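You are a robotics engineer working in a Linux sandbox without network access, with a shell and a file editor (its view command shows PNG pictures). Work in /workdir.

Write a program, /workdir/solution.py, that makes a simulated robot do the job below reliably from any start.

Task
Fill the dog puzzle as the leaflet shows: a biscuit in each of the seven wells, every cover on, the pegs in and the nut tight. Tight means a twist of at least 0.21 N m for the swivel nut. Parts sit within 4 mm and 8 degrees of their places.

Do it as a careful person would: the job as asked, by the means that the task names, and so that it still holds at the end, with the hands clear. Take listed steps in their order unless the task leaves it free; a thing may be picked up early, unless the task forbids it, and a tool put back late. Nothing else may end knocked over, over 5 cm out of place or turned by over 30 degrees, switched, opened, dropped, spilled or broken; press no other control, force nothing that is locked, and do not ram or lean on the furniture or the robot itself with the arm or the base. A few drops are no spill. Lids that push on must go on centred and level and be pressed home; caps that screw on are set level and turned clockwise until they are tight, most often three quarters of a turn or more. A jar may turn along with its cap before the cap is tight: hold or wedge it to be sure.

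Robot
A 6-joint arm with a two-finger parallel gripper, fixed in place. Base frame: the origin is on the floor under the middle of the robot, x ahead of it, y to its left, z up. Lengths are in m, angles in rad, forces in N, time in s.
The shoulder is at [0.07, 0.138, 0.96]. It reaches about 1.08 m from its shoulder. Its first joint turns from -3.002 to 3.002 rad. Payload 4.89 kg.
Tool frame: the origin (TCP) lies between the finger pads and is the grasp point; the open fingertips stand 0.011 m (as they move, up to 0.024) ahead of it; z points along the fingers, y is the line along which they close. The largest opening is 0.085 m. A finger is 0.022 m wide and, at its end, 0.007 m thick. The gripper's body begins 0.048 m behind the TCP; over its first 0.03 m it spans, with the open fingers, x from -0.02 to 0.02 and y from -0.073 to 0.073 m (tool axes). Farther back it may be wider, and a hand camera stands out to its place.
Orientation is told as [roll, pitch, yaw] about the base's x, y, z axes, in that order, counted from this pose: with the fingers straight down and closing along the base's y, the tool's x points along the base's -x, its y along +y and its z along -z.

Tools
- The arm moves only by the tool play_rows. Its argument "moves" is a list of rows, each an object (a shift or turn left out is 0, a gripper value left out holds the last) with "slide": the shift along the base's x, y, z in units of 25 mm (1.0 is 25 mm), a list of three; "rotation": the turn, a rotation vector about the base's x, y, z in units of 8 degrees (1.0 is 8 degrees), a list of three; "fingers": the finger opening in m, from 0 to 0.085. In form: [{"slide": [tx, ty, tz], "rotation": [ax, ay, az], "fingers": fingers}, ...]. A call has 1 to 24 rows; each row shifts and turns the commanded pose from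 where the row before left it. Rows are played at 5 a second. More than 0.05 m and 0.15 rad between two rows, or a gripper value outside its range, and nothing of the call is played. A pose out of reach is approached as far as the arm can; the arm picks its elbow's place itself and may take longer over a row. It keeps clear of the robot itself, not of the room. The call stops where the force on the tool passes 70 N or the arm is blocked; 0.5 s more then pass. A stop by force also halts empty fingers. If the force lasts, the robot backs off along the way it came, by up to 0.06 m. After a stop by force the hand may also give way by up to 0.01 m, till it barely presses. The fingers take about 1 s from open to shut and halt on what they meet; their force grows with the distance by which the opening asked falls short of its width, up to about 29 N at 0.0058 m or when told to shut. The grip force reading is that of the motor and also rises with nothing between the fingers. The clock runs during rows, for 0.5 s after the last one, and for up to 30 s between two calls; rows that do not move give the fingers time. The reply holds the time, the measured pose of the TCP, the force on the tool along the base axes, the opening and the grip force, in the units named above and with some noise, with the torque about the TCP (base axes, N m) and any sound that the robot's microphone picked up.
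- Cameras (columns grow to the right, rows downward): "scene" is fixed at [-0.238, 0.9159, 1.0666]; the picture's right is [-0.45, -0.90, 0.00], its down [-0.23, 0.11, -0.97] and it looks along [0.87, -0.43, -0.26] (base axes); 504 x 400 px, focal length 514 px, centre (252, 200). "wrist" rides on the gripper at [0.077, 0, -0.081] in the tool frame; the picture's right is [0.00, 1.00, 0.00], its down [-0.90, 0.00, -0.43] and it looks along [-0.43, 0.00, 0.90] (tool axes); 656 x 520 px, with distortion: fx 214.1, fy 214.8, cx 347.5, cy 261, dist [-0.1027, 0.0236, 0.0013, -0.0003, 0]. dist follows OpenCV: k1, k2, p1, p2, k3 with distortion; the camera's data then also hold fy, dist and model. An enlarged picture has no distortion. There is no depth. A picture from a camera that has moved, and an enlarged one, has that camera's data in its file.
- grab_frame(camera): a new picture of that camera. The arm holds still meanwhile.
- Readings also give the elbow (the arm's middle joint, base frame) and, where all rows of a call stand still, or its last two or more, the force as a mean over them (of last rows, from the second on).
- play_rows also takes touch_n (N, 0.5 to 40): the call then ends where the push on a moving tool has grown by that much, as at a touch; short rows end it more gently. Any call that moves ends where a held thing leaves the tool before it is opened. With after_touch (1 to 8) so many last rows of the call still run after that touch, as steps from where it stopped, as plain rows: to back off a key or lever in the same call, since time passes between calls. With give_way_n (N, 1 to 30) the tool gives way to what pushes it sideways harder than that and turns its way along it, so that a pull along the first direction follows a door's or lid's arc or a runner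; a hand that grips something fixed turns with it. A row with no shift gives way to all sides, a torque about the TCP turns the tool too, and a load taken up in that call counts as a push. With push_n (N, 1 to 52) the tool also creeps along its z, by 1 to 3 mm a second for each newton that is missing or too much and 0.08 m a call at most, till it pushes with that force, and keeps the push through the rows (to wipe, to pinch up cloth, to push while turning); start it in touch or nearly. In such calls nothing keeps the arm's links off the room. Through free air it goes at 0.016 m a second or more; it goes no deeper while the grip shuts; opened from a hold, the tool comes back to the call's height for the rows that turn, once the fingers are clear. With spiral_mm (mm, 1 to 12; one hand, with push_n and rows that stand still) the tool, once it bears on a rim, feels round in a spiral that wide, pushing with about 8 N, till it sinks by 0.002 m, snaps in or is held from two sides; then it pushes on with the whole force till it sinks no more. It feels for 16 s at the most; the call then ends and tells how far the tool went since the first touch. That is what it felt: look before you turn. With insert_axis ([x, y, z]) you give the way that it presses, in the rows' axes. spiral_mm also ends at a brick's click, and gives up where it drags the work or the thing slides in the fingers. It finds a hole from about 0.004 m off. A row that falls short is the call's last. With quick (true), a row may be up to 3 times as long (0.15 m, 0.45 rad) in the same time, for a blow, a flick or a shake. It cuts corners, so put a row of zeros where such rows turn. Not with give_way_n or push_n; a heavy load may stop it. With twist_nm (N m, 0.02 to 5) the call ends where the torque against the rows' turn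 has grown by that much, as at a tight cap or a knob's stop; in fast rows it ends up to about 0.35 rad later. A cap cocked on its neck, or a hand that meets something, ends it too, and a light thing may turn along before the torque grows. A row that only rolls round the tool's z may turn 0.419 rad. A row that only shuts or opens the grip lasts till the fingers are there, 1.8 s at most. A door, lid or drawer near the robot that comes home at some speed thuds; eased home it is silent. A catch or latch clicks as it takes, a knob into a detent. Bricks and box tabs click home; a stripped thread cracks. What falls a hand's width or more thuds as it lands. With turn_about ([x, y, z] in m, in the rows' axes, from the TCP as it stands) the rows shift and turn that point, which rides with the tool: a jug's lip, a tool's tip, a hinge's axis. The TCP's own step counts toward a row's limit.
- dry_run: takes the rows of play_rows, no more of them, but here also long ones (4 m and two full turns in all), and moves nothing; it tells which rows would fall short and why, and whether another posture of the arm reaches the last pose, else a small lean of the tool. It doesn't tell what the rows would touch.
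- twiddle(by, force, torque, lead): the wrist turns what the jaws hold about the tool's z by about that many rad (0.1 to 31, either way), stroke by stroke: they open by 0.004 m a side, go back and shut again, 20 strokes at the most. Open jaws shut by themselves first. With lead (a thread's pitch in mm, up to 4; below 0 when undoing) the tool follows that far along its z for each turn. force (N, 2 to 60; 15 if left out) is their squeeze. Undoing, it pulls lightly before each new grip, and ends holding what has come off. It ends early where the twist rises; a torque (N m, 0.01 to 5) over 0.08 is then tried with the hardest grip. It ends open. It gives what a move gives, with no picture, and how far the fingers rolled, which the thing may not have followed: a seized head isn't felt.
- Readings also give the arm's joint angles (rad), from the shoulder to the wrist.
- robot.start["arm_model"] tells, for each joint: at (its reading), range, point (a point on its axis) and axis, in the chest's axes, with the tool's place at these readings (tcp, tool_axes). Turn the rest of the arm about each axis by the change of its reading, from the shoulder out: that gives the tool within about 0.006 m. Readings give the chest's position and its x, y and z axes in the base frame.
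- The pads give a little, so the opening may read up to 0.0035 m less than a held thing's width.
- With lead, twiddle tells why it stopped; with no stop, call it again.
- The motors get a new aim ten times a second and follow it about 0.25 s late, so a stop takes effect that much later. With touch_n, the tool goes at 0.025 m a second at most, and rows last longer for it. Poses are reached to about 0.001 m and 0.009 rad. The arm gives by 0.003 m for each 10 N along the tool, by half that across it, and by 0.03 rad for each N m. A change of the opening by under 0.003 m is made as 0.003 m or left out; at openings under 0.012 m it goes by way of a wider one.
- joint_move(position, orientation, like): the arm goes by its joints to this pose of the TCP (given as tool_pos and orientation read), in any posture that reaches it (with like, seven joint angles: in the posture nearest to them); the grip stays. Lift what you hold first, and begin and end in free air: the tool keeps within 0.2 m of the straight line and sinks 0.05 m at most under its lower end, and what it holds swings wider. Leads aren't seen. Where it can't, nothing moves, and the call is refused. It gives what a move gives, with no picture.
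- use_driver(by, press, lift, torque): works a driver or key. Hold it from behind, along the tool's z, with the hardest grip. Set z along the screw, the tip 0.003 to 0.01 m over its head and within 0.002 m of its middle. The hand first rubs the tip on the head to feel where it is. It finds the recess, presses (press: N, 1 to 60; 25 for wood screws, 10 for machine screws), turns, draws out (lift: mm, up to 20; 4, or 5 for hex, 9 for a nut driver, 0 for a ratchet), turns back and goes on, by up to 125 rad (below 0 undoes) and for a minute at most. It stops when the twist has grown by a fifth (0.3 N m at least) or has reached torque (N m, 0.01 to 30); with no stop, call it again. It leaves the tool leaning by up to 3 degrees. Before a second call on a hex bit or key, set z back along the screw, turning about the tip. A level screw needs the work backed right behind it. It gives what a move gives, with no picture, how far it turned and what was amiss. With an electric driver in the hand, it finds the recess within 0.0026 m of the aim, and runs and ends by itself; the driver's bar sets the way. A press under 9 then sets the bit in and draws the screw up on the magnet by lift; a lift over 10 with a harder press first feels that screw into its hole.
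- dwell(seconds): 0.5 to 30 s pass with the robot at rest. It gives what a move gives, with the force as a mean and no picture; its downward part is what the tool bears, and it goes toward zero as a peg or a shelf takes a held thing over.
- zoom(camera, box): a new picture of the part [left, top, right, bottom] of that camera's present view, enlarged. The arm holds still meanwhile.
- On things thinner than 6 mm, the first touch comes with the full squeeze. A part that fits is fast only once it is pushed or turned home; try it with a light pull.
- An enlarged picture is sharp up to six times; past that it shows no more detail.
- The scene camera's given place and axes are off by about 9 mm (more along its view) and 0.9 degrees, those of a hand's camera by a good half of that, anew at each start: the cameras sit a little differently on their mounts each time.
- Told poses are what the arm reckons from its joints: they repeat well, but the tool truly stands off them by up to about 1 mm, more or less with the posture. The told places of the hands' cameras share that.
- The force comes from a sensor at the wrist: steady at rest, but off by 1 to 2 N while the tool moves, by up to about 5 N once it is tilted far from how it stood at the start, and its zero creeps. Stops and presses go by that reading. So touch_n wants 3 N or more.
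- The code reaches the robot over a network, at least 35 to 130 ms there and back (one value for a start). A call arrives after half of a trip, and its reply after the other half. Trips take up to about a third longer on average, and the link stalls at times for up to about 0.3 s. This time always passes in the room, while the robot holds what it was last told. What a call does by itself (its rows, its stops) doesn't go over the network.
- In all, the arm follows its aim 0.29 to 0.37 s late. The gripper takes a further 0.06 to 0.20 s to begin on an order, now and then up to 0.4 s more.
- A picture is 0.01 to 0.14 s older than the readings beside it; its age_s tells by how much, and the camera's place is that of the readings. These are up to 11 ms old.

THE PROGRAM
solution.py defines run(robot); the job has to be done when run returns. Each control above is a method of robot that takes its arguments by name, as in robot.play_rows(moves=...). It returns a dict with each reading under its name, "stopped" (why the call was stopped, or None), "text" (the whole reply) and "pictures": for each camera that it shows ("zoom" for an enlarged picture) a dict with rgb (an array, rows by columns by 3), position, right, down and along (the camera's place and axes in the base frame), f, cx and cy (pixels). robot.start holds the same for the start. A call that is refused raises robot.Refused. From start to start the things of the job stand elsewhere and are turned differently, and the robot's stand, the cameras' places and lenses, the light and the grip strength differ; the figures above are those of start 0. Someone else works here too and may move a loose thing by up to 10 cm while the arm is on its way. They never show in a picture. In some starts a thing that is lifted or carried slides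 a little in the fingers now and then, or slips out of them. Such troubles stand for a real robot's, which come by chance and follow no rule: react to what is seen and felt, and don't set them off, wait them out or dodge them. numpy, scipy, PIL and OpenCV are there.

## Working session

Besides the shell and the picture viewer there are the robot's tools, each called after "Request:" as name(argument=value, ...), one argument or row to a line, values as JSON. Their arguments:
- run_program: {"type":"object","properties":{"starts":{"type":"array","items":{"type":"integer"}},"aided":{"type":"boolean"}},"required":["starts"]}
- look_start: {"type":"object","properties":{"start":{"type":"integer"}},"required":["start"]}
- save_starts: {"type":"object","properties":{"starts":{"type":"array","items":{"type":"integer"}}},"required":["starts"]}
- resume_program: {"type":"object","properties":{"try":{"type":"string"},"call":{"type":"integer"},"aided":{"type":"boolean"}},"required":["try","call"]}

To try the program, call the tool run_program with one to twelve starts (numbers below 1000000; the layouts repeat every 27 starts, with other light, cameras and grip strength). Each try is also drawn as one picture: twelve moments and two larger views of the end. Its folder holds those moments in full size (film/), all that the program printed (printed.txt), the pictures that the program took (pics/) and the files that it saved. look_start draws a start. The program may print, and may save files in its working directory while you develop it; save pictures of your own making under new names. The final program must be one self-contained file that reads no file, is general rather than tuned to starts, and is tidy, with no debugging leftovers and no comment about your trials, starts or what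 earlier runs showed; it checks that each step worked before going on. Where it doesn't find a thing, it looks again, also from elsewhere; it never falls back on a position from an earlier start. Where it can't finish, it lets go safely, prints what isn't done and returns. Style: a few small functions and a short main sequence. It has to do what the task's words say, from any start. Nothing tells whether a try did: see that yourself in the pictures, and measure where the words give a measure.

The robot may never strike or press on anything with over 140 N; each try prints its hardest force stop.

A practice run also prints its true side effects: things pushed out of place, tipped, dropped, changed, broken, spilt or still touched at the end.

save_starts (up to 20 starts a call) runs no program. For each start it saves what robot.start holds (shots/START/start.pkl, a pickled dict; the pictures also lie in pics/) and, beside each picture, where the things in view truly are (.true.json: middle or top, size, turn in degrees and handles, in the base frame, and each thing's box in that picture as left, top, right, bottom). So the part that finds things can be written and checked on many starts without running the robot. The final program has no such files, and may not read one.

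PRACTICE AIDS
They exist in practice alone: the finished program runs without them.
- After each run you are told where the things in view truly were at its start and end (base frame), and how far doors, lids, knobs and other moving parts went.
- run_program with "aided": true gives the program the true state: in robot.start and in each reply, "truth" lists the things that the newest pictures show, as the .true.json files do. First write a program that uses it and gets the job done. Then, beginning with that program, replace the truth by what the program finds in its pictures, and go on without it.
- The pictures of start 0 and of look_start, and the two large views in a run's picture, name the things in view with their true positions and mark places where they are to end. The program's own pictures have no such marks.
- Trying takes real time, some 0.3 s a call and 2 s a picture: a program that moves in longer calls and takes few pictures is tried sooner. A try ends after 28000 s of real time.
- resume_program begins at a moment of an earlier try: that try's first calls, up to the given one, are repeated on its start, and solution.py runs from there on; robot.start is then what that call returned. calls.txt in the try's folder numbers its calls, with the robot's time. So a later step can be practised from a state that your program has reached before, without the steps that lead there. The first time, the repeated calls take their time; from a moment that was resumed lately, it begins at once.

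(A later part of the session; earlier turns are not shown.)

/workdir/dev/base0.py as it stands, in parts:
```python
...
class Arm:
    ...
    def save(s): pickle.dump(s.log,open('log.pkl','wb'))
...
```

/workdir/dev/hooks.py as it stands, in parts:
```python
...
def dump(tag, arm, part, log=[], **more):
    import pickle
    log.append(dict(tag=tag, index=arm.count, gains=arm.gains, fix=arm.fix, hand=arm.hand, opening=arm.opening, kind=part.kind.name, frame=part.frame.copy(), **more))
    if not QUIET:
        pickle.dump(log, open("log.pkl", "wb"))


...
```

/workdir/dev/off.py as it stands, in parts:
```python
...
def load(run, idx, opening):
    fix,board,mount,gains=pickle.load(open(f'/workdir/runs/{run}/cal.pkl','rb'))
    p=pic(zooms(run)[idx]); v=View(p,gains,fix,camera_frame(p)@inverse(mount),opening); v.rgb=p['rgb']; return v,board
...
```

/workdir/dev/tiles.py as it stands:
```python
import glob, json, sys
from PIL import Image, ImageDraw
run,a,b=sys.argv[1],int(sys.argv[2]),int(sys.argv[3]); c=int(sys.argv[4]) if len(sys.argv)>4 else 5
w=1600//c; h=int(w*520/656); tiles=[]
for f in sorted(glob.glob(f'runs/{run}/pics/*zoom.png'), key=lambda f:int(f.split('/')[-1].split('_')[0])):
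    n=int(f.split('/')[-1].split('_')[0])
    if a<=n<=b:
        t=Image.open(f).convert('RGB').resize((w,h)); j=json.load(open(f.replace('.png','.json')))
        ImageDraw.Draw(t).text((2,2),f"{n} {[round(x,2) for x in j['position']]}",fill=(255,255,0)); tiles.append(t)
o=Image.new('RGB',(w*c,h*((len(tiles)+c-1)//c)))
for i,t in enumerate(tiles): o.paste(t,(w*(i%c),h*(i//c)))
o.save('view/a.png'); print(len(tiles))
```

View /workdir/view/a.png

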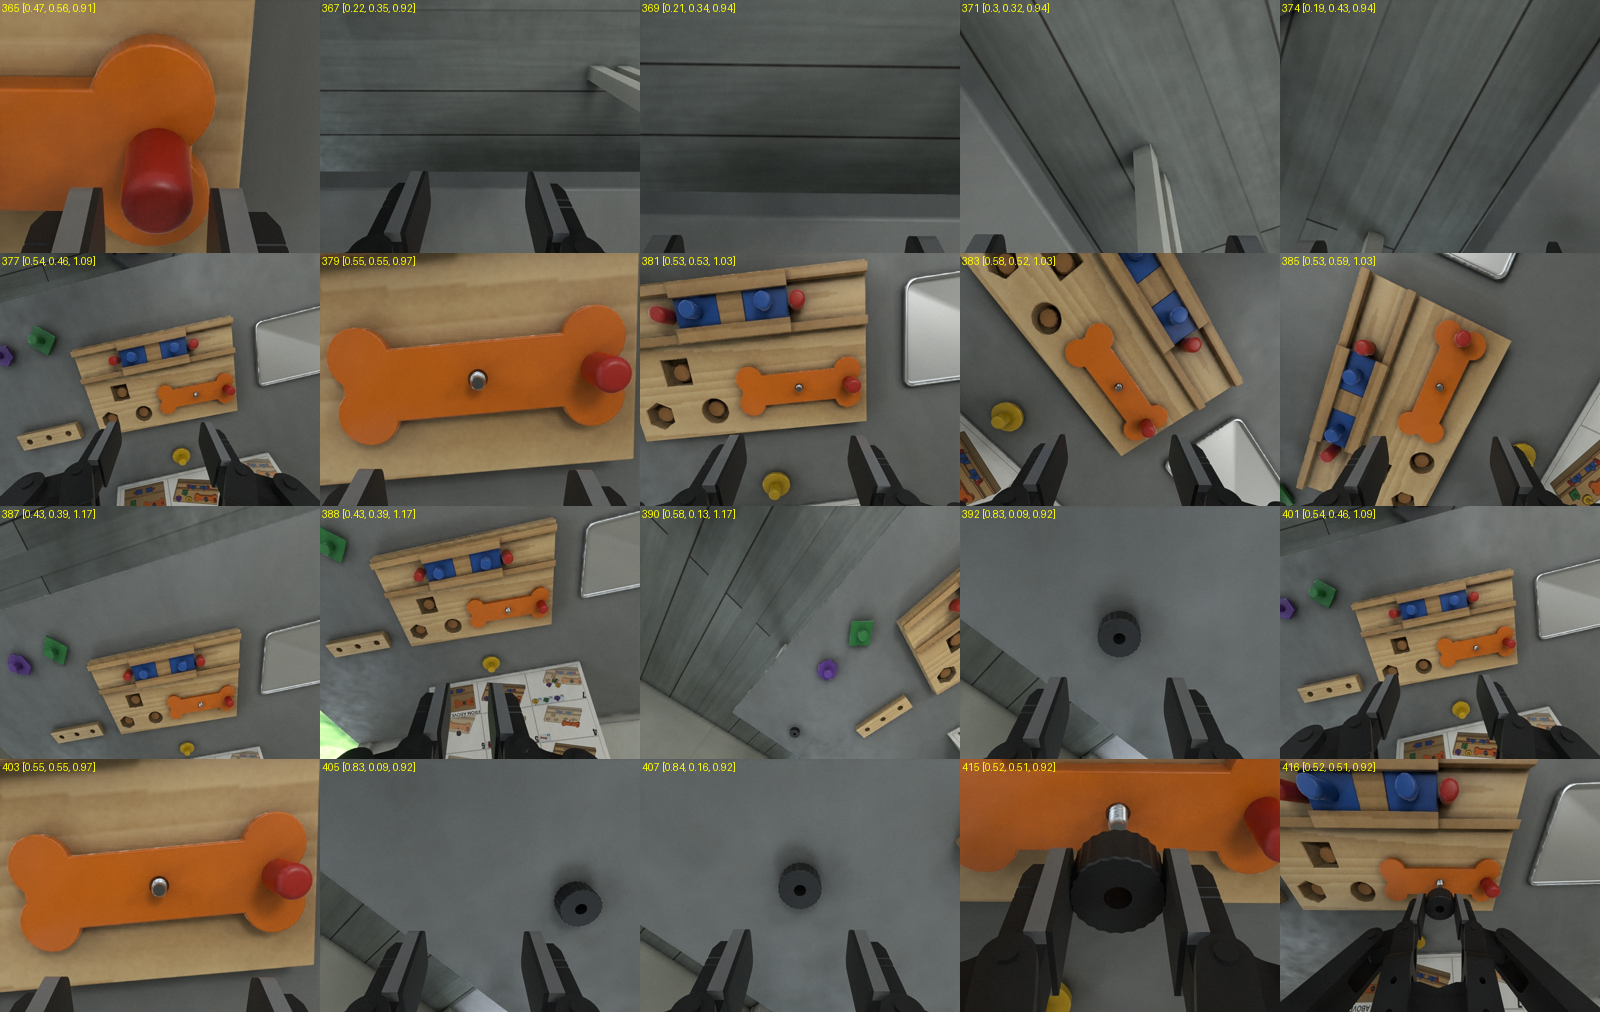

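```bash
cd /workdir && cat > /tmp/chk.py <<'EOF'
import numpy as np
D={
20:([.589,.401,-53],[(.564,.331),(.515,.397)],(.579,.482),[(.541,.533),(.493,.427),(.587,.301)],(.67,.399),(.647,.333),(.717,.336),(.58,.481)),
21:([.404,.525,38],[(.474,.501),(.41,.451)],(.324,.513),[(.503,.525),(.381,.428),(.273,.473)],(.403,.606),(.469,.584),(.464,.654),(.324,.513)),
22:([.582,.437,-40],[(.51,.415),(.573,.363)],(.553,.513),[(.482,.439),(.505,.554),(.602,.338)],(.661,.454),(.653,.384),(.721,.403),(.554,.512)),
23:([.497,.49,-43],[(.425,.473),(.484,.417)],(.474,.567),[(.512,.391),(.398,.499),(.427,.611)],(.578,.502),(.566,.433),(.634,.449),(.473,.567)),
24:([.591,.532,-43],[(.578,.458),(.518,.515)],(.567,.609),[(.605,.433),(.52,.653),(.491,.54)],(.671,.544),(.66,.475),(.728,.491),(.567,.609)),
25:([.612,.535,38],[(.617,.461),(.683,.51)],(.532,.524),[(.712,.534),(.588,.438),(.482,.484)],(.612,.616),(.678,.594),(.674,.664),(.532,.523)),
26:([.593,.489,-46],[(.52,.476),(.577,.417)],(.574,.567),[(.603,.39),(.495,.503),(.529,.614)],(.674,.498),(.659,.43),(.728,.442),(.574,.567)),
55:([.599,.511,-41],[(.527,.491),(.589,.437)],(.573,.588),[(.617,.413),(.499,.517),(.524,.63)],(.679,.526),(.67,.457),(.738,.475),(.573,.587)),
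57:([.494,.583,-136],[(.48,.657),(.421,.6)],(.572,.603),[(.508,.683),(.618,.648),(.394,.574)],(.502,.502),(.434,.518),(.445,.449),(.572,.603)),
59:([.445,.543,-46],[(.429,.47),(.372,.529)],(.425,.622),[(.347,.556),(.456,.443),(.38,.667)],(.526,.552),(.512,.483),(.581,.496),(.425,.621)),
62:([.606,.53,-36],[(.602,.456),(.536,.504)],(.573,.604),[(.522,.642),(.507,.527),(.633,.434)],(.685,.553),(.682,.482),(.747,.506),(.574,.604)),
64:([.559,.523,51],[(.581,.452),(.633,.516)],(.484,.493),[(.559,.423),(.657,.545),(.444,.443)],(.54,.602),(.61,.596),(.589,.663),(.484,.493))}
W=[[(41.5,-62),(-41.5,-62)],[(-70,40)],[(78.5,-62),(-78.5,-62),(-134,40)],[(50,64)],[(89,6)],[(128,64)],[(-70,40)]]
for s,(b,*ps) in D.items():
    a=np.radians(b[2]); R=np.array([[np.cos(a),np.sin(a)],[-np.sin(a),np.cos(a)]]); e=[]
    for p,w in zip(ps,W):
        P=(np.atleast_2d(p)-b[:2])@R.T*1000
        e+=[min(np.linalg.norm(q-np.array(x)) for q in P) for x in w]
    print(s,'largest offset mm',round(max(e),1))
import pickle; pickle.dump({s:v[0] for s,v in D.items()},open('/tmp/boards.pkl','wb'))
EOF
python3 /tmp/chk.py
cat > dev/wells.py <<'EOF'
import glob, json, sys, pickle, numpy as np
from PIL import Image, ImageDraw
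B=pickle.load(open('/tmp/boards.pkl','rb')); run=sys.argv[1]
WELLS=[(41.5,-62),(-41.5,-62),(-106,40),(-34,40),(50,64),(89,6),(128,64)]
o=Image.new('RGB',(2*7*110+20,110*((len(B)+1)//2)))
for r,(s,b) in enumerate(B.items()):
    a=np.radians(b[2]); R=np.array([[np.cos(a),-np.sin(a)],[np.sin(a),np.cos(a)]])
    fs=sorted(glob.glob(f'runs/{run}_start{s}/pics/*zoom.json'), key=lambda f:int(f.split('/')[-1].split('_')[0]))
    for c,w in enumerate(WELLS):
        P=np.r_[R@np.array(w)/1000+b[:2],0.762]; hit=None
        for f in fs[11:]:
            j=json.load(open(f)); l=np.array([j['right'],j['down'],j['along']])@(P-np.array(j['position']))
            if l[2]<0.02: continue
            u,v=l[:2]/l[2]*j['f']+[j['cx'],j['cy']]; rad=0.028/l[2]*j['f']
            if abs(u-328)<70 and abs(v-260)<90 and rad>120 and np.hypot(*(P[:2]-j['position'][:2]))<0.1:
                hit=(f,u,v,rad); break
        if hit:
            f,u,v,rad=hit; t=Image.open(f.replace('.json','.png')).crop((int(u-rad),int(v-rad),int(u+rad),int(v+rad))).resize((108,108))
            ImageDraw.Draw(t).text((2,2),f"{s}:{f.split('/')[-1][:3]}",fill=(255,255,0)); o.paste(t,((r%2)*790+110*c,110*(r//2)))
o.save('view/a.png')
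EOF
python3 dev/wells.py 028
```

```text
20 largest offset mm 1.3
21 largest offset mm 1.5
22 largest offset mm 1.2
23 largest offset mm 1.2
24 largest offset mm 1.1
25 largest offset mm 1.7
26 largest offset mm 1.3
55 largest offset mm 1.3
57 largest offset mm 1.7
59 largest offset mm 1.2
62 largest offset mm 1.4
64 largest offset mm 1.2
```

View /workdir/view/a.png

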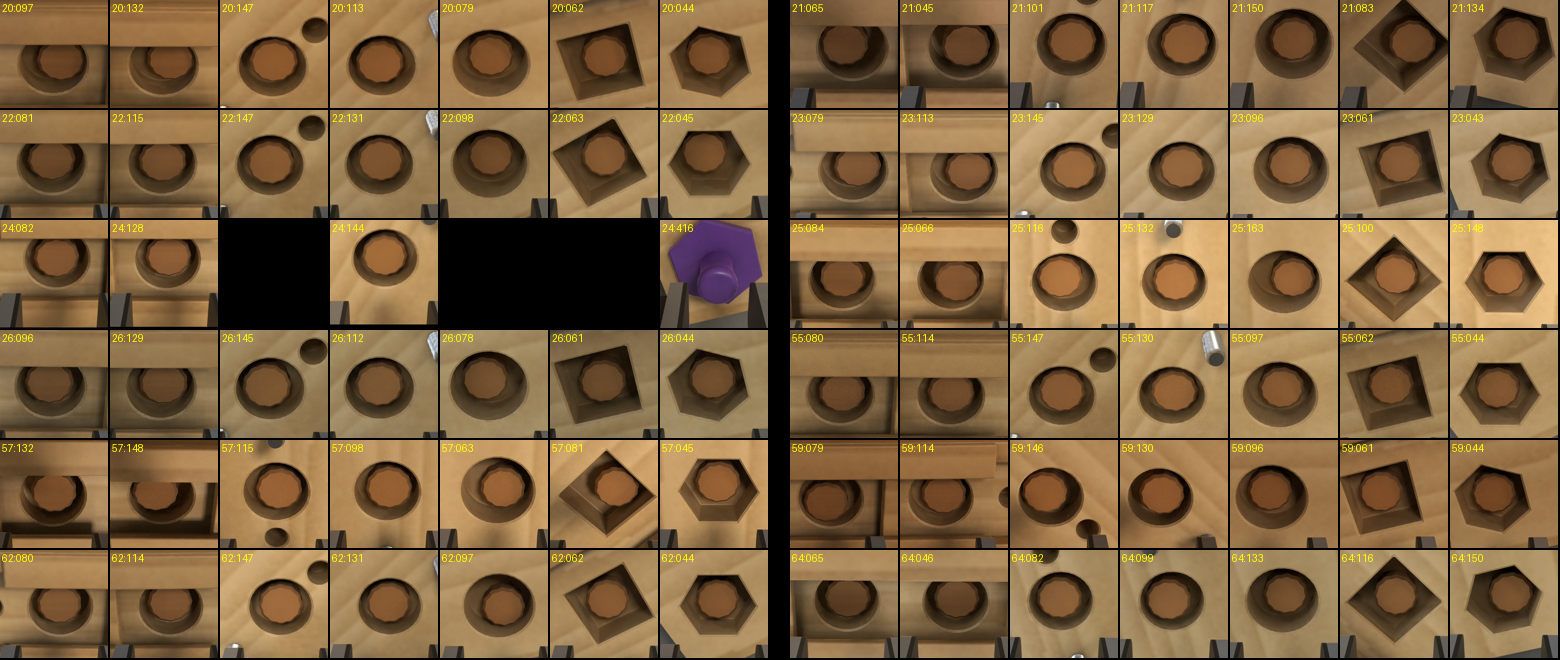

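```bash
cd /workdir && python3 dev/tiles.py 028_start24 155 185 4 && cp view/a.png view/b.png && python3 dev/tiles.py 028_start20 375 460 6
```

```text
5
25
```

View /workdir/view/b.png

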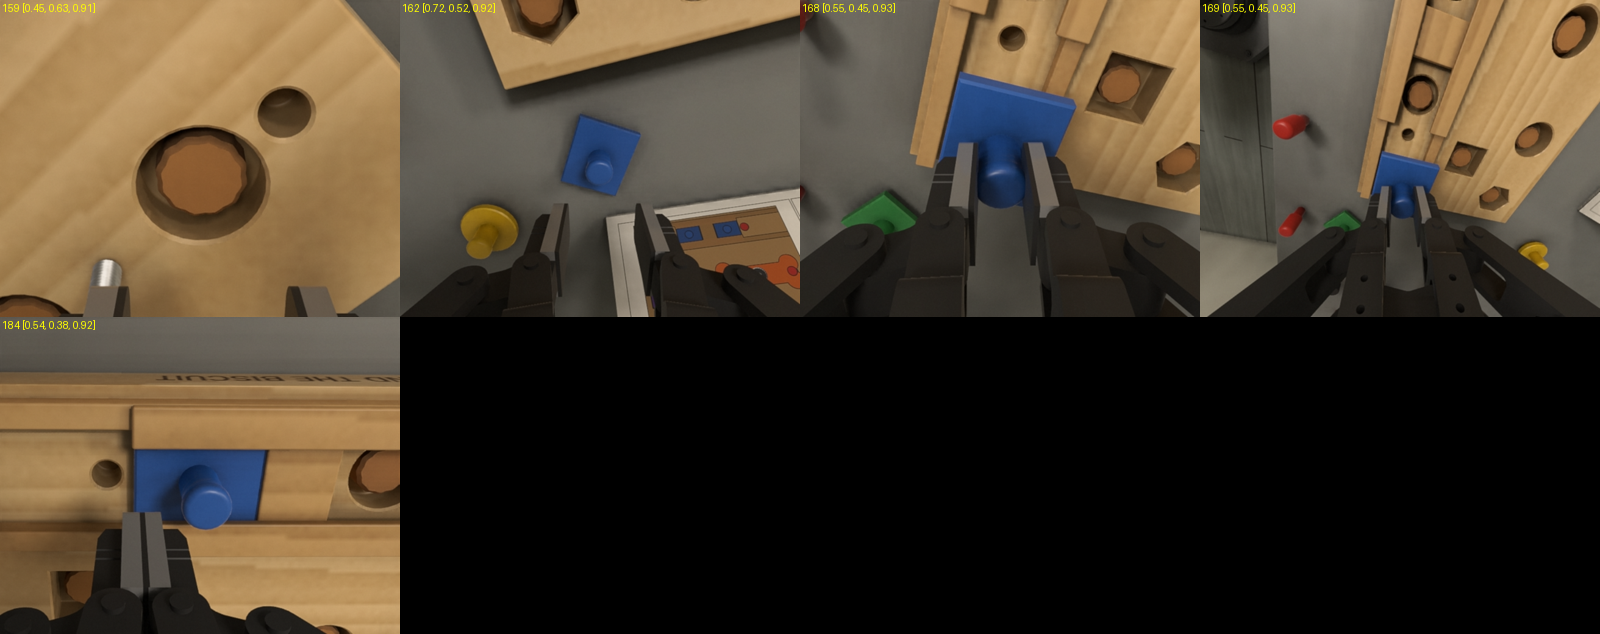

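View /workdir/view/a.png

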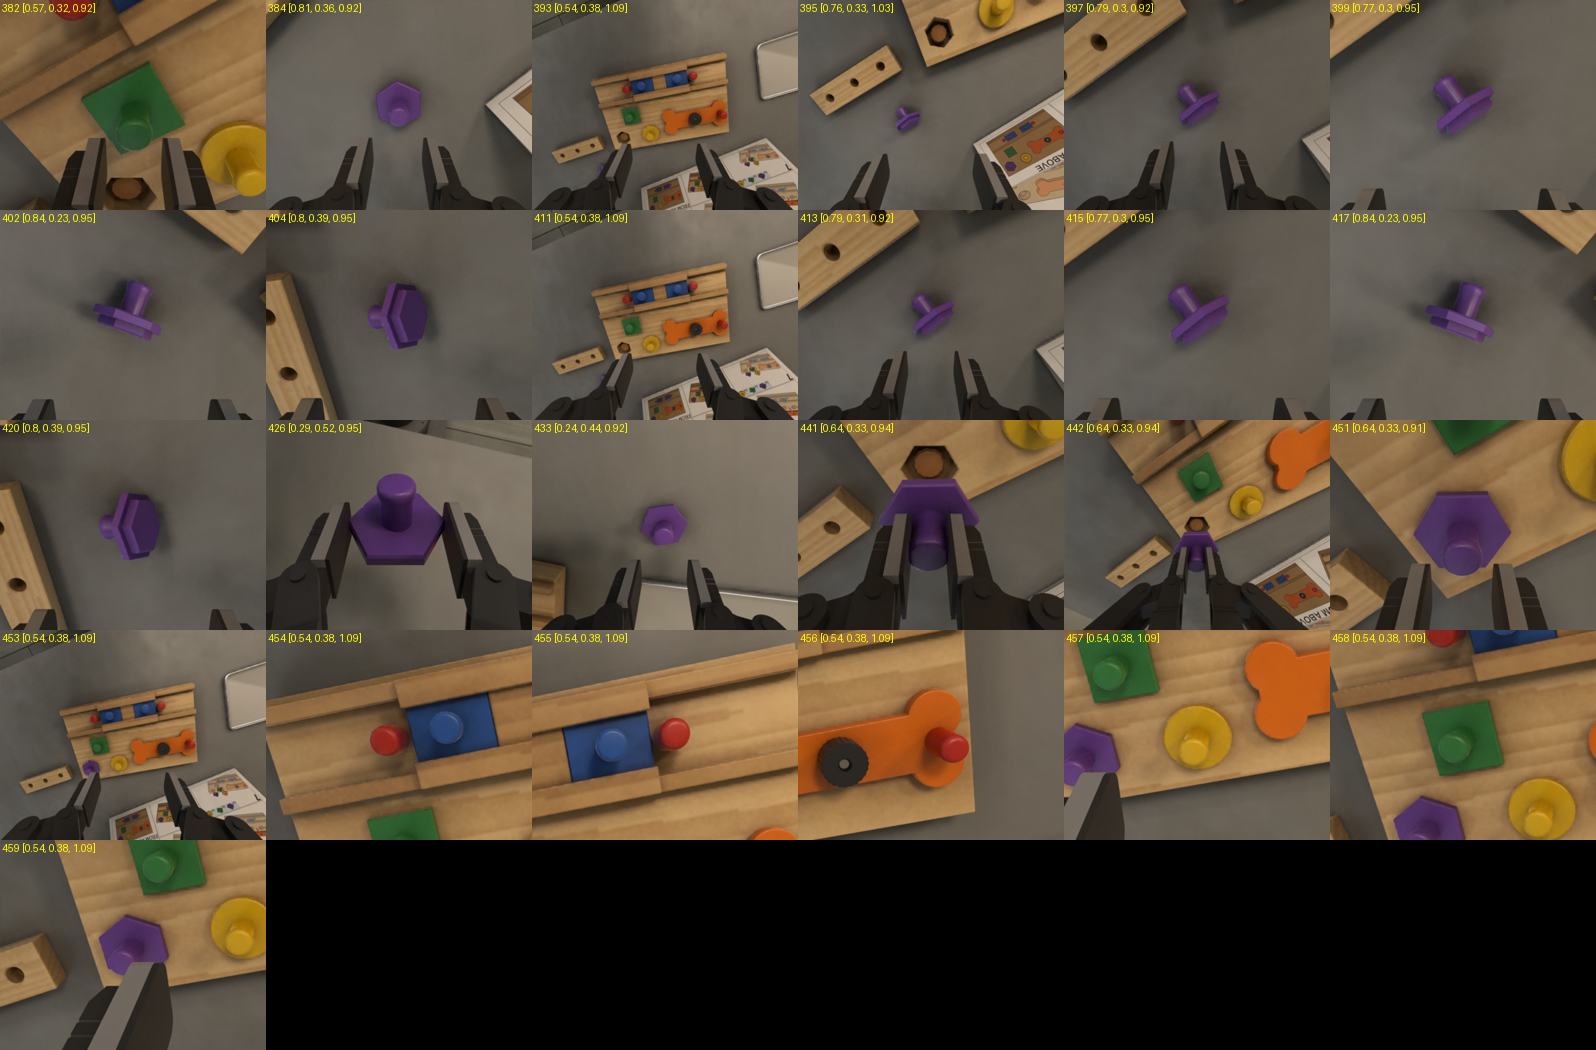

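Request:
run_program(
  starts=[101,215,333,448,562,677,791,906,1020,1137,1252,1369],
  aided=false,
)

```text
start 101: the program ran to its end; ended at 737 s after 350 calls; force stops 0; side effects: none; picture: runs/029_start101/film.png
truly, at the start (base frame, m): dog puzzle board middle [0.589, 0.401, 0.765], turned -54.0 degrees; dog biscuit middle [0.252, 0.716, 0.749], turned -27.0 degrees; dog biscuit middle [0.289, 0.676, 0.749], turned -7.0 degrees; dog biscuit middle [0.326, 0.637, 0.749], turned 13.0 degrees; dog biscuit middle [0.362, 0.597, 0.749], turned 33.0 degrees; dog biscuit middle [0.309, 0.732, 0.749], turned 53.0 degrees; dog biscuit middle [0.346, 0.692, 0.749], turned 73.0 degrees; dog biscuit middle [0.383, 0.653, 0.749], turned 93.0 degrees; puzzle slider middle [0.36, 0.342, 0.755], turned -11.0 degrees; puzzle slider middle [0.739, 0.058, 0.755], turned 175.0 degrees; swivel bone middle [0.262, 0.481, 0.745], turned 97.0 degrees; locking peg middle [0.914, 0.235, 0.762], turned 157.0 degrees; locking peg middle [0.679, -0.02, 0.762], turned -45.0 degrees; locking peg middle [0.647, 0.141, 0.762], turned -47.0 degrees; round lid middle [0.74, -0.048, 0.757], turned -43.0 degrees; square lid middle [0.533, 0.206, 0.757], turned -127.0 degrees
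truly, at the end (base frame, m): dog puzzle board middle [0.589, 0.402, 0.765], turned -54.0 degrees; puzzle slider middle [0.564, 0.332, 0.782], turned -54.0 degrees; puzzle slider middle [0.515, 0.398, 0.782], turned -54.0 degrees; swivel bone middle [0.581, 0.482, 0.772], turned -54.0 degrees; locking peg middle [0.542, 0.533, 0.781], turned -167.0 degrees; locking peg middle [0.493, 0.428, 0.771], turned -83.0 degrees; locking peg middle [0.587, 0.302, 0.771], turned -101.0 degrees; round lid middle [0.671, 0.4, 0.778], turned -7.0 degrees; square lid middle [0.648, 0.334, 0.778], turned -143.0 degrees; hexagonal lid middle [0.717, 0.337, 0.778], turned -173.0 degrees; swivel nut middle [0.58, 0.482, 0.785], turned 9.0 degrees; puzzle leaflet middle [0.772, 0.658, 0.873], turned -38.0 degrees; peg holder middle [0.819, 0.228, 0.749], turned -45.0 degrees; small baking sheet middle [0.327, 0.675, 0.744], turned -47.0 degrees
The puzzle is filled and closed.

start 215: the program ran to its end; ended at 745 s after 375 calls; force stops 0; side effects: none; picture: runs/029_start215/film.png
truly, at the start (base frame, m): dog puzzle board middle [0.594, 0.488, 0.765], turned -46.0 degrees; dog biscuit middle [0.27, 0.765, 0.749], turned -24.0 degrees; dog biscuit middle [0.309, 0.727, 0.749], turned -4.0 degrees; dog biscuit middle [0.348, 0.69, 0.749], turned 16.0 degrees; dog biscuit middle [0.386, 0.652, 0.749], turned 36.0 degrees; dog biscuit middle [0.326, 0.784, 0.749], turned 56.0 degrees; dog biscuit middle [0.365, 0.746, 0.749], turned 76.0 degrees; dog biscuit middle [0.404, 0.709, 0.749], turned 96.0 degrees; puzzle slider middle [0.953, 0.456, 0.755], turned -135.0 degrees; puzzle slider middle [0.761, 0.325, 0.755], turned -41.0 degrees; swivel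 bone middle [0.3, 0.569, 0.745], turned 135.0 degrees; locking peg middle [0.667, 0.661, 0.762], turned -121.0 degrees; locking peg middle [0.788, 0.21, 0.762], turned 141.0 degrees; locking peg middle [0.786, 0.272, 0.762], turned 162.0 degrees; round lid middle [0.733, 0.641, 0.757], turned -127.0 degrees; square lid middle [0.652, 0.236, 0.757], turned 91.0 degrees
truly, at the end (base frame, m): dog puzzle board middle [0.594, 0.489, 0.765], turned -46.0 degrees; puzzle slider middle [0.521, 0.476, 0.782], turned -46.0 degrees; puzzle slider middle [0.578, 0.417, 0.782], turned -46.0 degrees; swivel bone middle [0.575, 0.567, 0.772], turned -46.0 degrees; locking peg middle [0.603, 0.389, 0.771], turned -167.0 degrees; locking peg middle [0.53, 0.613, 0.781], turned -175.0 degrees; locking peg middle [0.495, 0.503, 0.771], turned 101.0 degrees; round lid middle [0.674, 0.497, 0.778], turned -143.0 degrees; square lid middle [0.66, 0.429, 0.778], turned 134.0 degrees; hexagonal lid middle [0.729, 0.44, 0.778], turned -107.0 degrees; swivel nut middle [0.575, 0.567, 0.785], turned -91.0 degrees; puzzle leaflet middle [0.826, 0.762, 0.873], turned -43.0 degrees; peg holder middle [0.854, 0.334, 0.749], turned -45.0 degrees; small baking sheet middle [0.347, 0.728, 0.744], turned -44.0 degrees
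nut: the nut is not where it was
The puzzle is filled and closed.

start 333: the program ran to its end; ended at 742 s after 346 calls; force stops 0; side effects: none; picture: runs/029_start333/film.png
truly, at the start (base frame, m): dog puzzle board middle [0.392, 0.519, 0.765], turned 48.0 degrees; dog biscuit middle [0.151, 0.765, 0.749], turned -19.0 degrees; dog biscuit middle [0.193, 0.731, 0.749], turned 1.0 degrees; dog biscuit middle [0.235, 0.697, 0.749], turned 21.0 degrees; dog biscuit middle [0.277, 0.663, 0.749], turned 41.0 degrees; dog biscuit middle [0.206, 0.79, 0.749], turned 61.0 degrees; dog biscuit middle [0.248, 0.756, 0.749], turned 81.0 degrees; dog biscuit middle [0.29, 0.722, 0.749], turned 101.0 degrees; puzzle slider middle [0.813, 0.263, 0.755], turned 61.0 degrees; puzzle slider middle [0.493, 0.333, 0.755], turned -131.0 degrees; swivel bone middle [0.075, 0.589, 0.745], turned -82.0 degrees; locking peg middle [0.559, 0.395, 0.762], turned 82.0 degrees; locking peg middle [0.584, 0.483, 0.762], turned -92.0 degrees; locking peg middle [0.562, 0.094, 0.762], turned 143.0 degrees; round lid middle [0.707, 0.135, 0.757], turned -121.0 degrees; square lid middle [0.684, 0.429, 0.757], turned 162.0 degrees
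truly, at the end (base frame, m): dog puzzle board middle [0.392, 0.519, 0.765], turned 48.0 degrees; puzzle slider middle [0.411, 0.448, 0.782], turned 48.0 degrees; puzzle slider middle [0.466, 0.508, 0.782], turned -132.0 degrees; swivel bone middle [0.317, 0.494, 0.772], turned 48.0 degrees; locking peg middle [0.491, 0.537, 0.771], turned 100.0 degrees; locking peg middle [0.387, 0.42, 0.771], turned -73.0 degrees; locking peg middle [0.274, 0.446, 0.781], turned -169.0 degrees; round lid middle [0.378, 0.599, 0.778], turned -72.0 degrees; square lid middle [0.448, 0.59, 0.778], turned -131.0 degrees; hexagonal lid middle [0.43, 0.658, 0.778], turned 48.0 degrees; swivel nut middle [0.316, 0.494, 0.785], turned -91.0 degrees; puzzle leaflet middle [0.653, 0.72, 0.873], turned -51.0 degrees; small baking sheet middle [0.231, 0.735, 0.744], turned -39.0 degrees; peg holder middle [0.677, 0.298, 0.749], turned -45.0 degrees
The puzzle is filled and closed.

start 448: the program ran to its end; ended at 741 s after 354 calls; force stops 0; side effects: none; picture: runs/029_start448/film.png
truly, at the start (base frame, m): dog puzzle board middle [0.452, 0.507, 0.765], turned -43.0 degrees; dog biscuit middle [0.204, 0.842, 0.749], turned -25.0 degrees; dog biscuit middle [0.242, 0.803, 0.749], turned -5.0 degrees; dog biscuit middle [0.28, 0.765, 0.749], turned 15.0 degrees; dog biscuit middle [0.318, 0.727, 0.749], turned 35.0 degrees; dog biscuit middle [0.26, 0.86, 0.749], turned 55.0 degrees; dog biscuit middle [0.298, 0.821, 0.749], turned 75.0 degrees; dog biscuit middle [0.336, 0.783, 0.749], turned 95.0 degrees; puzzle slider middle [0.31, 0.433, 0.755], turned 50.0 degrees; puzzle slider middle [0.57, 0.21, 0.755], turned 1.0 degrees; swivel bone middle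 [0.235, 0.599, 0.745], turned 40.0 degrees; locking peg middle [0.701, 0.209, 0.762], turned 135.0 degrees; locking peg middle [0.828, 0.421, 0.762], turned 102.0 degrees; locking peg middle [0.928, 0.429, 0.762], turned -134.0 degrees; round lid middle [0.547, 0.299, 0.757], turned 45.0 degrees; square lid middle [0.903, 0.259, 0.757], turned -16.0 degrees
truly, at the end (base frame, m): dog puzzle board middle [0.452, 0.507, 0.765], turned -43.0 degrees; puzzle slider middle [0.439, 0.433, 0.782], turned -43.0 degrees; puzzle slider middle [0.379, 0.49, 0.782], turned -43.0 degrees; swivel bone middle [0.429, 0.584, 0.772], turned -43.0 degrees; locking peg middle [0.467, 0.407, 0.771], turned 92.0 degrees; locking peg middle [0.352, 0.516, 0.771], turned -137.0 degrees; locking peg middle [0.382, 0.628, 0.781], turned -102.0 degrees; round lid middle [0.532, 0.519, 0.778], turned 62.0 degrees; square lid middle [0.52, 0.45, 0.778], turned 47.0 degrees; hexagonal lid middle [0.589, 0.465, 0.778], turned 77.0 degrees; swivel nut middle [0.428, 0.584, 0.785], turned 51.0 degrees; puzzle leaflet middle [0.568, 0.819, 0.873], turned -53.0 degrees; peg holder middle [0.748, 0.369, 0.749], turned -45.0 degrees; small baking sheet middle [0.28, 0.803, 0.744], turned -45.0 degrees
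The puzzle is filled and closed.

start 562: the program ran to its end; ended at 819 s after 405 calls; force stops 0; side effects: none; picture: runs/029_start562/film.png
truly, at the start (base frame, m): dog puzzle board middle [0.582, 0.437, 0.765], turned -40.0 degrees; dog biscuit middle [0.335, 0.817, 0.749], turned -38.0 degrees; dog biscuit middle [0.364, 0.772, 0.749], turned -18.0 degrees; dog biscuit middle [0.393, 0.726, 0.749], turned 2.0 degrees; dog biscuit middle [0.422, 0.681, 0.749], turned 22.0 degrees; dog biscuit middle [0.394, 0.823, 0.749], turned 42.0 degrees; dog biscuit middle [0.423, 0.777, 0.749], turned 62.0 degrees; dog biscuit middle [0.452, 0.732, 0.749], turned 82.0 degrees; puzzle slider middle [0.683, 0.162, 0.755], turned 157.0 degrees; puzzle slider middle [0.411, 0.329, 0.755], turned 61.0 degrees; swivel bone middle [0.248, 0.63, 0.745], turned -98.0 degrees; locking peg middle [0.679, 0.561, 0.762], turned -179.0 degrees; locking peg middle [0.846, 0.381, 0.762], turned 143.0 degrees; locking peg middle [0.563, 0.255, 0.762], turned 103.0 degrees; round lid middle [0.751, 0.221, 0.757], turned 137.0 degrees; square lid middle [0.72, 0.026, 0.757], turned 172.0 degrees
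truly, at the end (base frame, m): dog puzzle board middle [0.581, 0.436, 0.765], turned -40.0 degrees; puzzle slider middle [0.51, 0.415, 0.782], turned 140.0 degrees; puzzle slider middle [0.573, 0.363, 0.782], turned 140.0 degrees; swivel bone middle [0.553, 0.512, 0.772], turned -39.0 degrees; locking peg middle [0.481, 0.439, 0.771], turned 111.0 degrees; locking peg middle [0.504, 0.553, 0.781], turned 164.0 degrees; locking peg middle [0.602, 0.339, 0.771], turned 48.0 degrees; round lid middle [0.66, 0.453, 0.778], turned 157.0 degrees; square lid middle [0.653, 0.384, 0.778], turned -130.0 degrees; hexagonal lid middle [0.72, 0.404, 0.778], turned -101.0 degrees; swivel nut middle [0.553, 0.512, 0.785], turned 174.0 degrees; peg holder middle [0.819, 0.298, 0.749], turned -45.0 degrees; puzzle leaflet middle [0.733, 0.766, 0.873], turned -43.0 degrees; small baking sheet middle [0.401, 0.763, 0.744], turned -58.0 degrees
The puzzle is filled and closed.

start 677: the program ran to its end; ended at 782 s after 381 calls; force stops 0; side effects: none; picture: runs/029_start677/film.png
truly, at the start (base frame, m): dog puzzle board middle [0.564, 0.449, 0.765], turned -131.0 degrees; dog biscuit middle [0.322, 0.726, 0.749], turned -15.0 degrees; dog biscuit middle [0.365, 0.694, 0.749], turned 5.0 degrees; dog biscuit middle [0.409, 0.663, 0.749], turned 25.0 degrees; dog biscuit middle [0.453, 0.632, 0.749], turned 45.0 degrees; dog biscuit middle [0.374, 0.753, 0.749], turned 65.0 degrees; dog biscuit middle [0.418, 0.722, 0.749], turned 85.0 degrees; dog biscuit middle [0.462, 0.69, 0.749], turned 105.0 degrees; puzzle slider middle [0.896, 0.055, 0.755], turned -86.0 degrees; puzzle slider middle [0.579, 0.213, 0.755], turned 113.0 degrees; swivel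 bone middle [0.308, 0.52, 0.745], turned 55.0 degrees; locking peg middle [0.622, 0.294, 0.762], turned 61.0 degrees; locking peg middle [0.79, 0.412, 0.762], turned 144.0 degrees; locking peg middle [0.702, 0.214, 0.762], turned 33.0 degrees; round lid middle [0.844, 0.373, 0.757], turned -111.0 degrees; square lid middle [0.965, 0.337, 0.757], turned -170.0 degrees
truly, at the end (base frame, m): dog puzzle board middle [0.564, 0.449, 0.765], turned -131.0 degrees; puzzle slider middle [0.544, 0.52, 0.782], turned -131.0 degrees; puzzle slider middle [0.49, 0.459, 0.782], turned 49.0 degrees; swivel bone middle [0.64, 0.476, 0.772], turned -131.0 degrees; locking peg middle [0.466, 0.431, 0.771], turned 95.0 degrees; locking peg middle [0.682, 0.524, 0.781], turned 163.0 degrees; locking peg middle [0.569, 0.549, 0.771], turned 82.0 degrees; round lid middle [0.579, 0.37, 0.778], turned -106.0 degrees; square lid middle [0.51, 0.378, 0.778], turned -131.0 degrees; hexagonal lid middle [0.528, 0.311, 0.778], turned 109.0 degrees; swivel nut middle [0.64, 0.476, 0.785], turned 96.0 degrees; puzzle leaflet middle [0.855, 0.629, 0.873], turned -58.0 degrees; peg holder middle [0.819, 0.298, 0.749], turned -45.0 degrees; small baking sheet middle [0.403, 0.701, 0.744], turned -35.0 degrees
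bone: the bone slipped out of the fingers
The puzzle is filled and closed.

start 791: the program ran to its end; ended at 777 s after 373 calls; force stops 0; side effects: none; picture: runs/029_start791/film.png
truly, at the start (base frame, m): dog puzzle board middle [0.606, 0.531, 0.765], turned -36.0 degrees; dog biscuit middle [0.313, 0.839, 0.749], turned -47.0 degrees; dog biscuit middle [0.334, 0.789, 0.749], turned -27.0 degrees; dog biscuit middle [0.355, 0.739, 0.749], turned -7.0 degrees; dog biscuit middle [0.375, 0.689, 0.749], turned 13.0 degrees; dog biscuit middle [0.372, 0.834, 0.749], turned 33.0 degrees; dog biscuit middle [0.393, 0.785, 0.749], turned 53.0 degrees; dog biscuit middle [0.414, 0.735, 0.749], turned 73.0 degrees; puzzle slider middle [0.888, 0.452, 0.755], turned -179.0 degrees; puzzle slider middle [1.016, 0.344, 0.755], turned -19.0 degrees; swivel bone middle [0.268, 0.612, 0.745], turned 142.0 degrees; locking peg middle [0.93, 0.366, 0.762], turned -65.0 degrees; locking peg middle [0.567, 0.296, 0.762], turned -6.0 degrees; locking peg middle [0.762, 0.358, 0.762], turned 31.0 degrees; round lid middle [0.677, 0.284, 0.757], turned 24.0 degrees; square lid middle [0.51, 0.347, 0.757], turned 105.0 degrees
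truly, at the end (base frame, m): dog puzzle board middle [0.606, 0.531, 0.765], turned -36.0 degrees; puzzle slider middle [0.602, 0.456, 0.782], turned 144.0 degrees; puzzle slider middle [0.537, 0.505, 0.782], turned -36.0 degrees; swivel bone middle [0.574, 0.605, 0.772], turned -37.0 degrees; locking peg middle [0.523, 0.643, 0.781], turned -42.0 degrees; locking peg middle [0.507, 0.528, 0.771], turned -58.0 degrees; locking peg middle [0.633, 0.435, 0.771], turned -21.0 degrees; round lid middle [0.684, 0.553, 0.778], turned 48.0 degrees; square lid middle [0.681, 0.483, 0.778], turned 143.0 degrees; hexagonal lid middle [0.748, 0.506, 0.778], turned -36.0 degrees; swivel nut middle [0.574, 0.604, 0.785], turned -99.0 degrees; puzzle leaflet middle [0.78, 0.73, 0.873], turned -41.0 degrees; peg holder middle [0.854, 0.334, 0.749], turned -45.0 degrees; small baking sheet middle [0.369, 0.775, 0.744], turned -67.0 degrees
bone: the bone slipped out of the fingers
The puzzle is filled and closed.

start 906: the program ran to its end; ended at 754 s after 363 calls; force stops 0; side effects: none; picture: runs/029_start906/film.png
truly, at the start (base frame, m): dog puzzle board middle [0.466, 0.588, 0.765], turned -33.0 degrees; dog biscuit middle [0.164, 0.919, 0.749], turned -37.0 degrees; dog biscuit middle [0.193, 0.873, 0.749], turned -17.0 degrees; dog biscuit middle [0.222, 0.828, 0.749], turned 3.0 degrees; dog biscuit middle [0.251, 0.782, 0.749], turned 23.0 degrees; dog biscuit middle [0.223, 0.924, 0.749], turned 43.0 degrees; dog biscuit middle [0.252, 0.879, 0.749], turned 63.0 degrees; dog biscuit middle [0.281, 0.834, 0.749], turned 83.0 degrees; puzzle slider middle [0.266, 0.523, 0.755], turned 51.0 degrees; puzzle slider middle [0.65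, 0.214, 0.755], turned 167.0 degrees; swivel bone middle [0.117, 0.764, 0.745], turned -43.0 degrees; locking peg middle [0.786, 0.187, 0.762], turned -162.0 degrees; locking peg middle [0.499, 0.305, 0.762], turned 83.0 degrees; locking peg middle [0.661, 0.369, 0.762], turned 67.0 degrees; round lid middle [0.521, 0.22, 0.757], turned 84.0 degrees; square lid middle [0.766, 0.275, 0.757], turned 164.0 degrees
truly, at the end (base frame, m): dog puzzle board middle [0.465, 0.588, 0.765], turned -33.0 degrees; puzzle slider middle [0.466, 0.513, 0.782], turned -33.0 degrees; puzzle slider middle [0.397, 0.558, 0.782], turned 147.0 degrees; swivel bone middle [0.428, 0.66, 0.772], turned -32.0 degrees; locking peg middle [0.374, 0.695, 0.781], turned -105.0 degrees; locking peg middle [0.498, 0.493, 0.771], turned 36.0 degrees; locking peg middle [0.366, 0.579, 0.771], turned 19.0 degrees; round lid middle [0.542, 0.615, 0.778], turned 111.0 degrees; square lid middle [0.544, 0.546, 0.778], turned 147.0 degrees; hexagonal lid middle [0.608, 0.573, 0.778], turned -33.0 degrees; swivel nut middle [0.428, 0.66, 0.785], turned -23.0 degrees; puzzle leaflet middle [0.635, 0.868, 0.873], turned -36.0 degrees; peg holder middle [0.713, 0.405, 0.749], turned -45.0 degrees; small baking sheet middle [0.23, 0.865, 0.744], turned -57.0 degrees
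The puzzle is filled and closed.

start 1020: the program ran to its end; ended at 762 s after 365 calls; force stops 0; side effects: none; picture: runs/029_start1020/film.png
truly, at the start (base frame, m): dog puzzle board middle [0.404, 0.525, 0.765], turned 38.0 degrees; dog biscuit middle [0.119, 0.845, 0.749], turned -7.0 degrees; dog biscuit middle [0.167, 0.821, 0.749], turned 13.0 degrees; dog biscuit middle [0.215, 0.796, 0.749], turned 33.0 degrees; dog biscuit middle [0.263, 0.771, 0.749], turned 53.0 degrees; dog biscuit middle [0.167, 0.88, 0.749], turned 73.0 degrees; dog biscuit middle [0.215, 0.855, 0.749], turned 93.0 degrees; dog biscuit middle [0.263, 0.831, 0.749], turned 113.0 degrees; puzzle slider middle [0.474, 0.358, 0.755], turned 130.0 degrees; puzzle slider middle [0.594, 0.116, 0.755], turned 45.0 degrees; swivel bone middle [0.097, 0.659, 0.745], turned -67.0 degrees; locking peg middle [0.666, 0.307, 0.762], turned 62.0 degrees; locking peg middle [0.588, 0.189, 0.762], turned 21.0 degrees; locking peg middle [0.735, 0.217, 0.762], turned 114.0 degrees; round lid middle [0.483, 0.235, 0.757], turned 56.0 degrees; square lid middle [0.768, 0.398, 0.757], turned -133.0 degrees
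truly, at the end (base frame, m): dog puzzle board middle [0.404, 0.524, 0.765], turned 39.0 degrees; puzzle slider middle [0.475, 0.501, 0.782], turned -141.0 degrees; puzzle slider middle [0.41, 0.451, 0.782], turned 39.0 degrees; swivel bone middle [0.324, 0.513, 0.772], turned 38.0 degrees; locking peg middle [0.504, 0.525, 0.771], turned 86.0 degrees; locking peg middle [0.381, 0.427, 0.771], turned 60.0 degrees; locking peg middle [0.274, 0.473, 0.781], turned 167.0 degrees; round lid middle [0.403, 0.605, 0.778], turned 95.0 degrees; square lid middle [0.47, 0.584, 0.778], turned -142.0 degrees; hexagonal lid middle [0.464, 0.654, 0.778], turned 159.0 degrees; swivel nut middle [0.324, 0.512, 0.785], turned -102.0 degrees; puzzle leaflet middle [0.631, 0.726, 0.873], turned -40.0 degrees; peg holder middle [0.677, 0.369, 0.749], turned -45.0 degrees; small baking sheet middle [0.204, 0.832, 0.744], turned -27.0 degrees
biscuit 4: the fingers did not close on the biscuit
The puzzle is filled and closed.

start 1137: the program ran to its end; ended at 795 s after 394 calls; force stops 0; side effects: none; picture: runs/029_start1137/film.png
truly, at the start (base frame, m): dog puzzle board middle [0.494, 0.584, 0.765], turned -136.0 degrees; dog biscuit middle [0.299, 0.89, 0.749], turned -28.0 degrees; dog biscuit middle [0.335, 0.85, 0.749], turned -8.0 degrees; dog biscuit middle [0.372, 0.81, 0.749], turned 12.0 degrees; dog biscuit middle [0.408, 0.77, 0.749], turned 32.0 degrees; dog biscuit middle [0.357, 0.906, 0.749], turned 52.0 degrees; dog biscuit middle [0.393, 0.866, 0.749], turned 72.0 degrees; dog biscuit middle [0.429, 0.826, 0.749], turned 92.0 degrees; puzzle slider middle [0.561, 0.413, 0.755], turned 167.0 degrees; puzzle slider middle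 [0.647, 0.467, 0.755], turned 40.0 degrees; swivel bone middle [0.28, 0.662, 0.745], turned -17.0 degrees; locking peg middle [0.922, 0.557, 0.762], turned 35.0 degrees; locking peg middle [0.801, 0.221, 0.762], turned -72.0 degrees; locking peg middle [0.633, 0.371, 0.762], turned -37.0 degrees; round lid middle [0.702, 0.242, 0.757], turned -75.0 degrees; square lid middle [0.537, 0.322, 0.757], turned -93.0 degrees
truly, at the end (base frame, m): dog puzzle board middle [0.494, 0.584, 0.765], turned -136.0 degrees; puzzle slider middle [0.481, 0.657, 0.782], turned -136.0 degrees; puzzle slider middle [0.422, 0.601, 0.782], turned 44.0 degrees; swivel bone middle [0.572, 0.603, 0.772], turned -137.0 degrees; locking peg middle [0.618, 0.647, 0.781], turned 49.0 degrees; locking peg middle [0.508, 0.683, 0.771], turned -29.0 degrees; locking peg middle [0.394, 0.575, 0.771], turned -8.0 degrees; round lid middle [0.502, 0.503, 0.778], turned -47.0 degrees; square lid middle [0.434, 0.518, 0.778], turned -46.0 degrees; hexagonal lid middle [0.446, 0.45, 0.778], turned -136.0 degrees; swivel nut middle [0.572, 0.603, 0.785], turned -137.0 degrees; puzzle leaflet middle [0.758, 0.816, 0.873], turned -33.0 degrees; small baking sheet middle [0.374, 0.848, 0.744], turned -48.0 degrees; peg holder middle [0.819, 0.369, 0.749], turned -45.0 degrees
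biscuit 6: the fingers did not close on the biscuit
The puzzle is filled and closed.

start 1252: the program ran to its end; ended at 727 s after 358 calls; force stops 0; side effects: none; picture: runs/029_start1252/film.png
truly, at the start (base frame, m): dog puzzle board middle [0.559, 0.523, 0.765], turned 51.0 degrees; dog biscuit middle [0.317, 0.863, 0.749], turned -42.0 degrees; dog biscuit middle [0.342, 0.815, 0.749], turned -22.0 degrees; dog biscuit middle [0.367, 0.768, 0.749], turned -2.0 degrees; dog biscuit middle [0.392, 0.72, 0.749], turned 18.0 degrees; dog biscuit middle [0.376, 0.864, 0.749], turned 38.0 degrees; dog biscuit middle [0.401, 0.816, 0.749], turned 58.0 degrees; dog biscuit middle [0.426, 0.768, 0.749], turned 78.0 degrees; puzzle slider middle [0.884, 0.508, 0.755], turned -141.0 degrees; puzzle slider middle [0.582, 0.27, 0.755], turned 154.0 degrees; swivel bone middle [0.306, 0.587, 0.745], turned 121.0 degrees; locking peg middle [0.835, 0.165, 0.762], turned -95.0 degrees; locking peg middle [0.857, 0.427, 0.762], turned 60.0 degrees; locking peg middle [0.893, 0.159, 0.762], turned -147.0 degrees; round lid middle [0.685, 0.18, 0.757], turned 128.0 degrees; square lid middle [0.728, 0.376, 0.757], turned -134.0 degrees
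truly, at the end (base frame, m): dog puzzle board middle [0.559, 0.523, 0.765], turned 51.0 degrees; puzzle slider middle [0.582, 0.453, 0.782], turned -129.0 degrees; puzzle slider middle [0.633, 0.517, 0.782], turned -129.0 degrees; swivel bone middle [0.485, 0.494, 0.772], turned 51.0 degrees; locking peg middle [0.559, 0.423, 0.771], turned -44.0 degrees; locking peg middle [0.657, 0.546, 0.771], turned -159.0 degrees; locking peg middle [0.444, 0.444, 0.781], turned -110.0 degrees; round lid middle [0.54, 0.602, 0.778], turned 164.0 degrees; square lid middle [0.61, 0.596, 0.778], turned -129.0 degrees; hexagonal lid middle [0.589, 0.663, 0.778], turned 112.0 degrees; swivel nut middle [0.484, 0.493, 0.785], turned 94.0 degrees; puzzle leaflet middle [0.693, 0.822, 0.873], turned -46.0 degrees; peg holder middle [0.819, 0.369, 0.749], turned -45.0 degrees; small baking sheet middle [0.378, 0.804, 0.744], turned -62.0 degrees
The puzzle is filled and closed.

start 1369: the program ran to its end; ended at 808 s after 375 calls; force stops 0; side effects: none; picture: runs/029_start1369/film.png
truly, at the start (base frame, m): dog puzzle board middle [0.556, 0.477, 0.765], turned 132.0 degrees; dog biscuit middle [0.211, 0.821, 0.749], turned -44.0 degrees; dog biscuit middle [0.234, 0.772, 0.749], turned -24.0 degrees; dog biscuit middle [0.258, 0.724, 0.749], turned -4.0 degrees; dog biscuit middle [0.281, 0.675, 0.749], turned 16.0 degrees; dog biscuit middle [0.27, 0.82, 0.749], turned 36.0 degrees; dog biscuit middle [0.294, 0.771, 0.749], turned 56.0 degrees; dog biscuit middle [0.317, 0.722, 0.749], turned 76.0 degrees; puzzle slider middle [0.741, 0.273, 0.755], turned 77.0 degrees; puzzle slider middle [0.761, 0.165, 0.755], turned 121.0 degrees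; swivel bone middle [0.292, 0.5, 0.745], turned 138.0 degrees; locking peg middle [0.736, 0.04, 0.762], turned 63.0 degrees; locking peg middle [0.664, 0.288, 0.762], turned -128.0 degrees; locking peg middle [0.82, 0.397, 0.762], turned 123.0 degrees; round lid middle [0.54, 0.24, 0.757], turned -115.0 degrees; square lid middle [0.825, 0.053, 0.757], turned 134.0 degrees
truly, at the end (base frame, m): dog puzzle board middle [0.556, 0.477, 0.765], turned 132.0 degrees; puzzle slider middle [0.574, 0.549, 0.782], turned 132.0 degrees; puzzle slider middle [0.629, 0.487, 0.782], turned 132.0 degrees; swivel bone middle [0.573, 0.398, 0.772], turned 132.0 degrees; locking peg middle [0.616, 0.351, 0.781], turned 171.0 degrees; locking peg middle [0.549, 0.576, 0.771], turned 169.0 degrees; locking peg middle [0.654, 0.46, 0.771], turned 60.0 degrees; round lid middle [0.475, 0.471, 0.778], turned -88.0 degrees; square lid middle [0.491, 0.538, 0.778], turned -137.0 degrees; hexagonal lid middle [0.422, 0.528, 0.778], turned -48.0 degrees; swivel nut middle [0.573, 0.398, 0.785], turned 35.0 degrees; puzzle leaflet middle [0.665, 0.751, 0.873], turned -33.0 degrees; peg holder middle [0.783, 0.334, 0.749], turned -45.0 degrees
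peg 3: the peg slipped out of the fingers
The puzzle is filled and closed.
```

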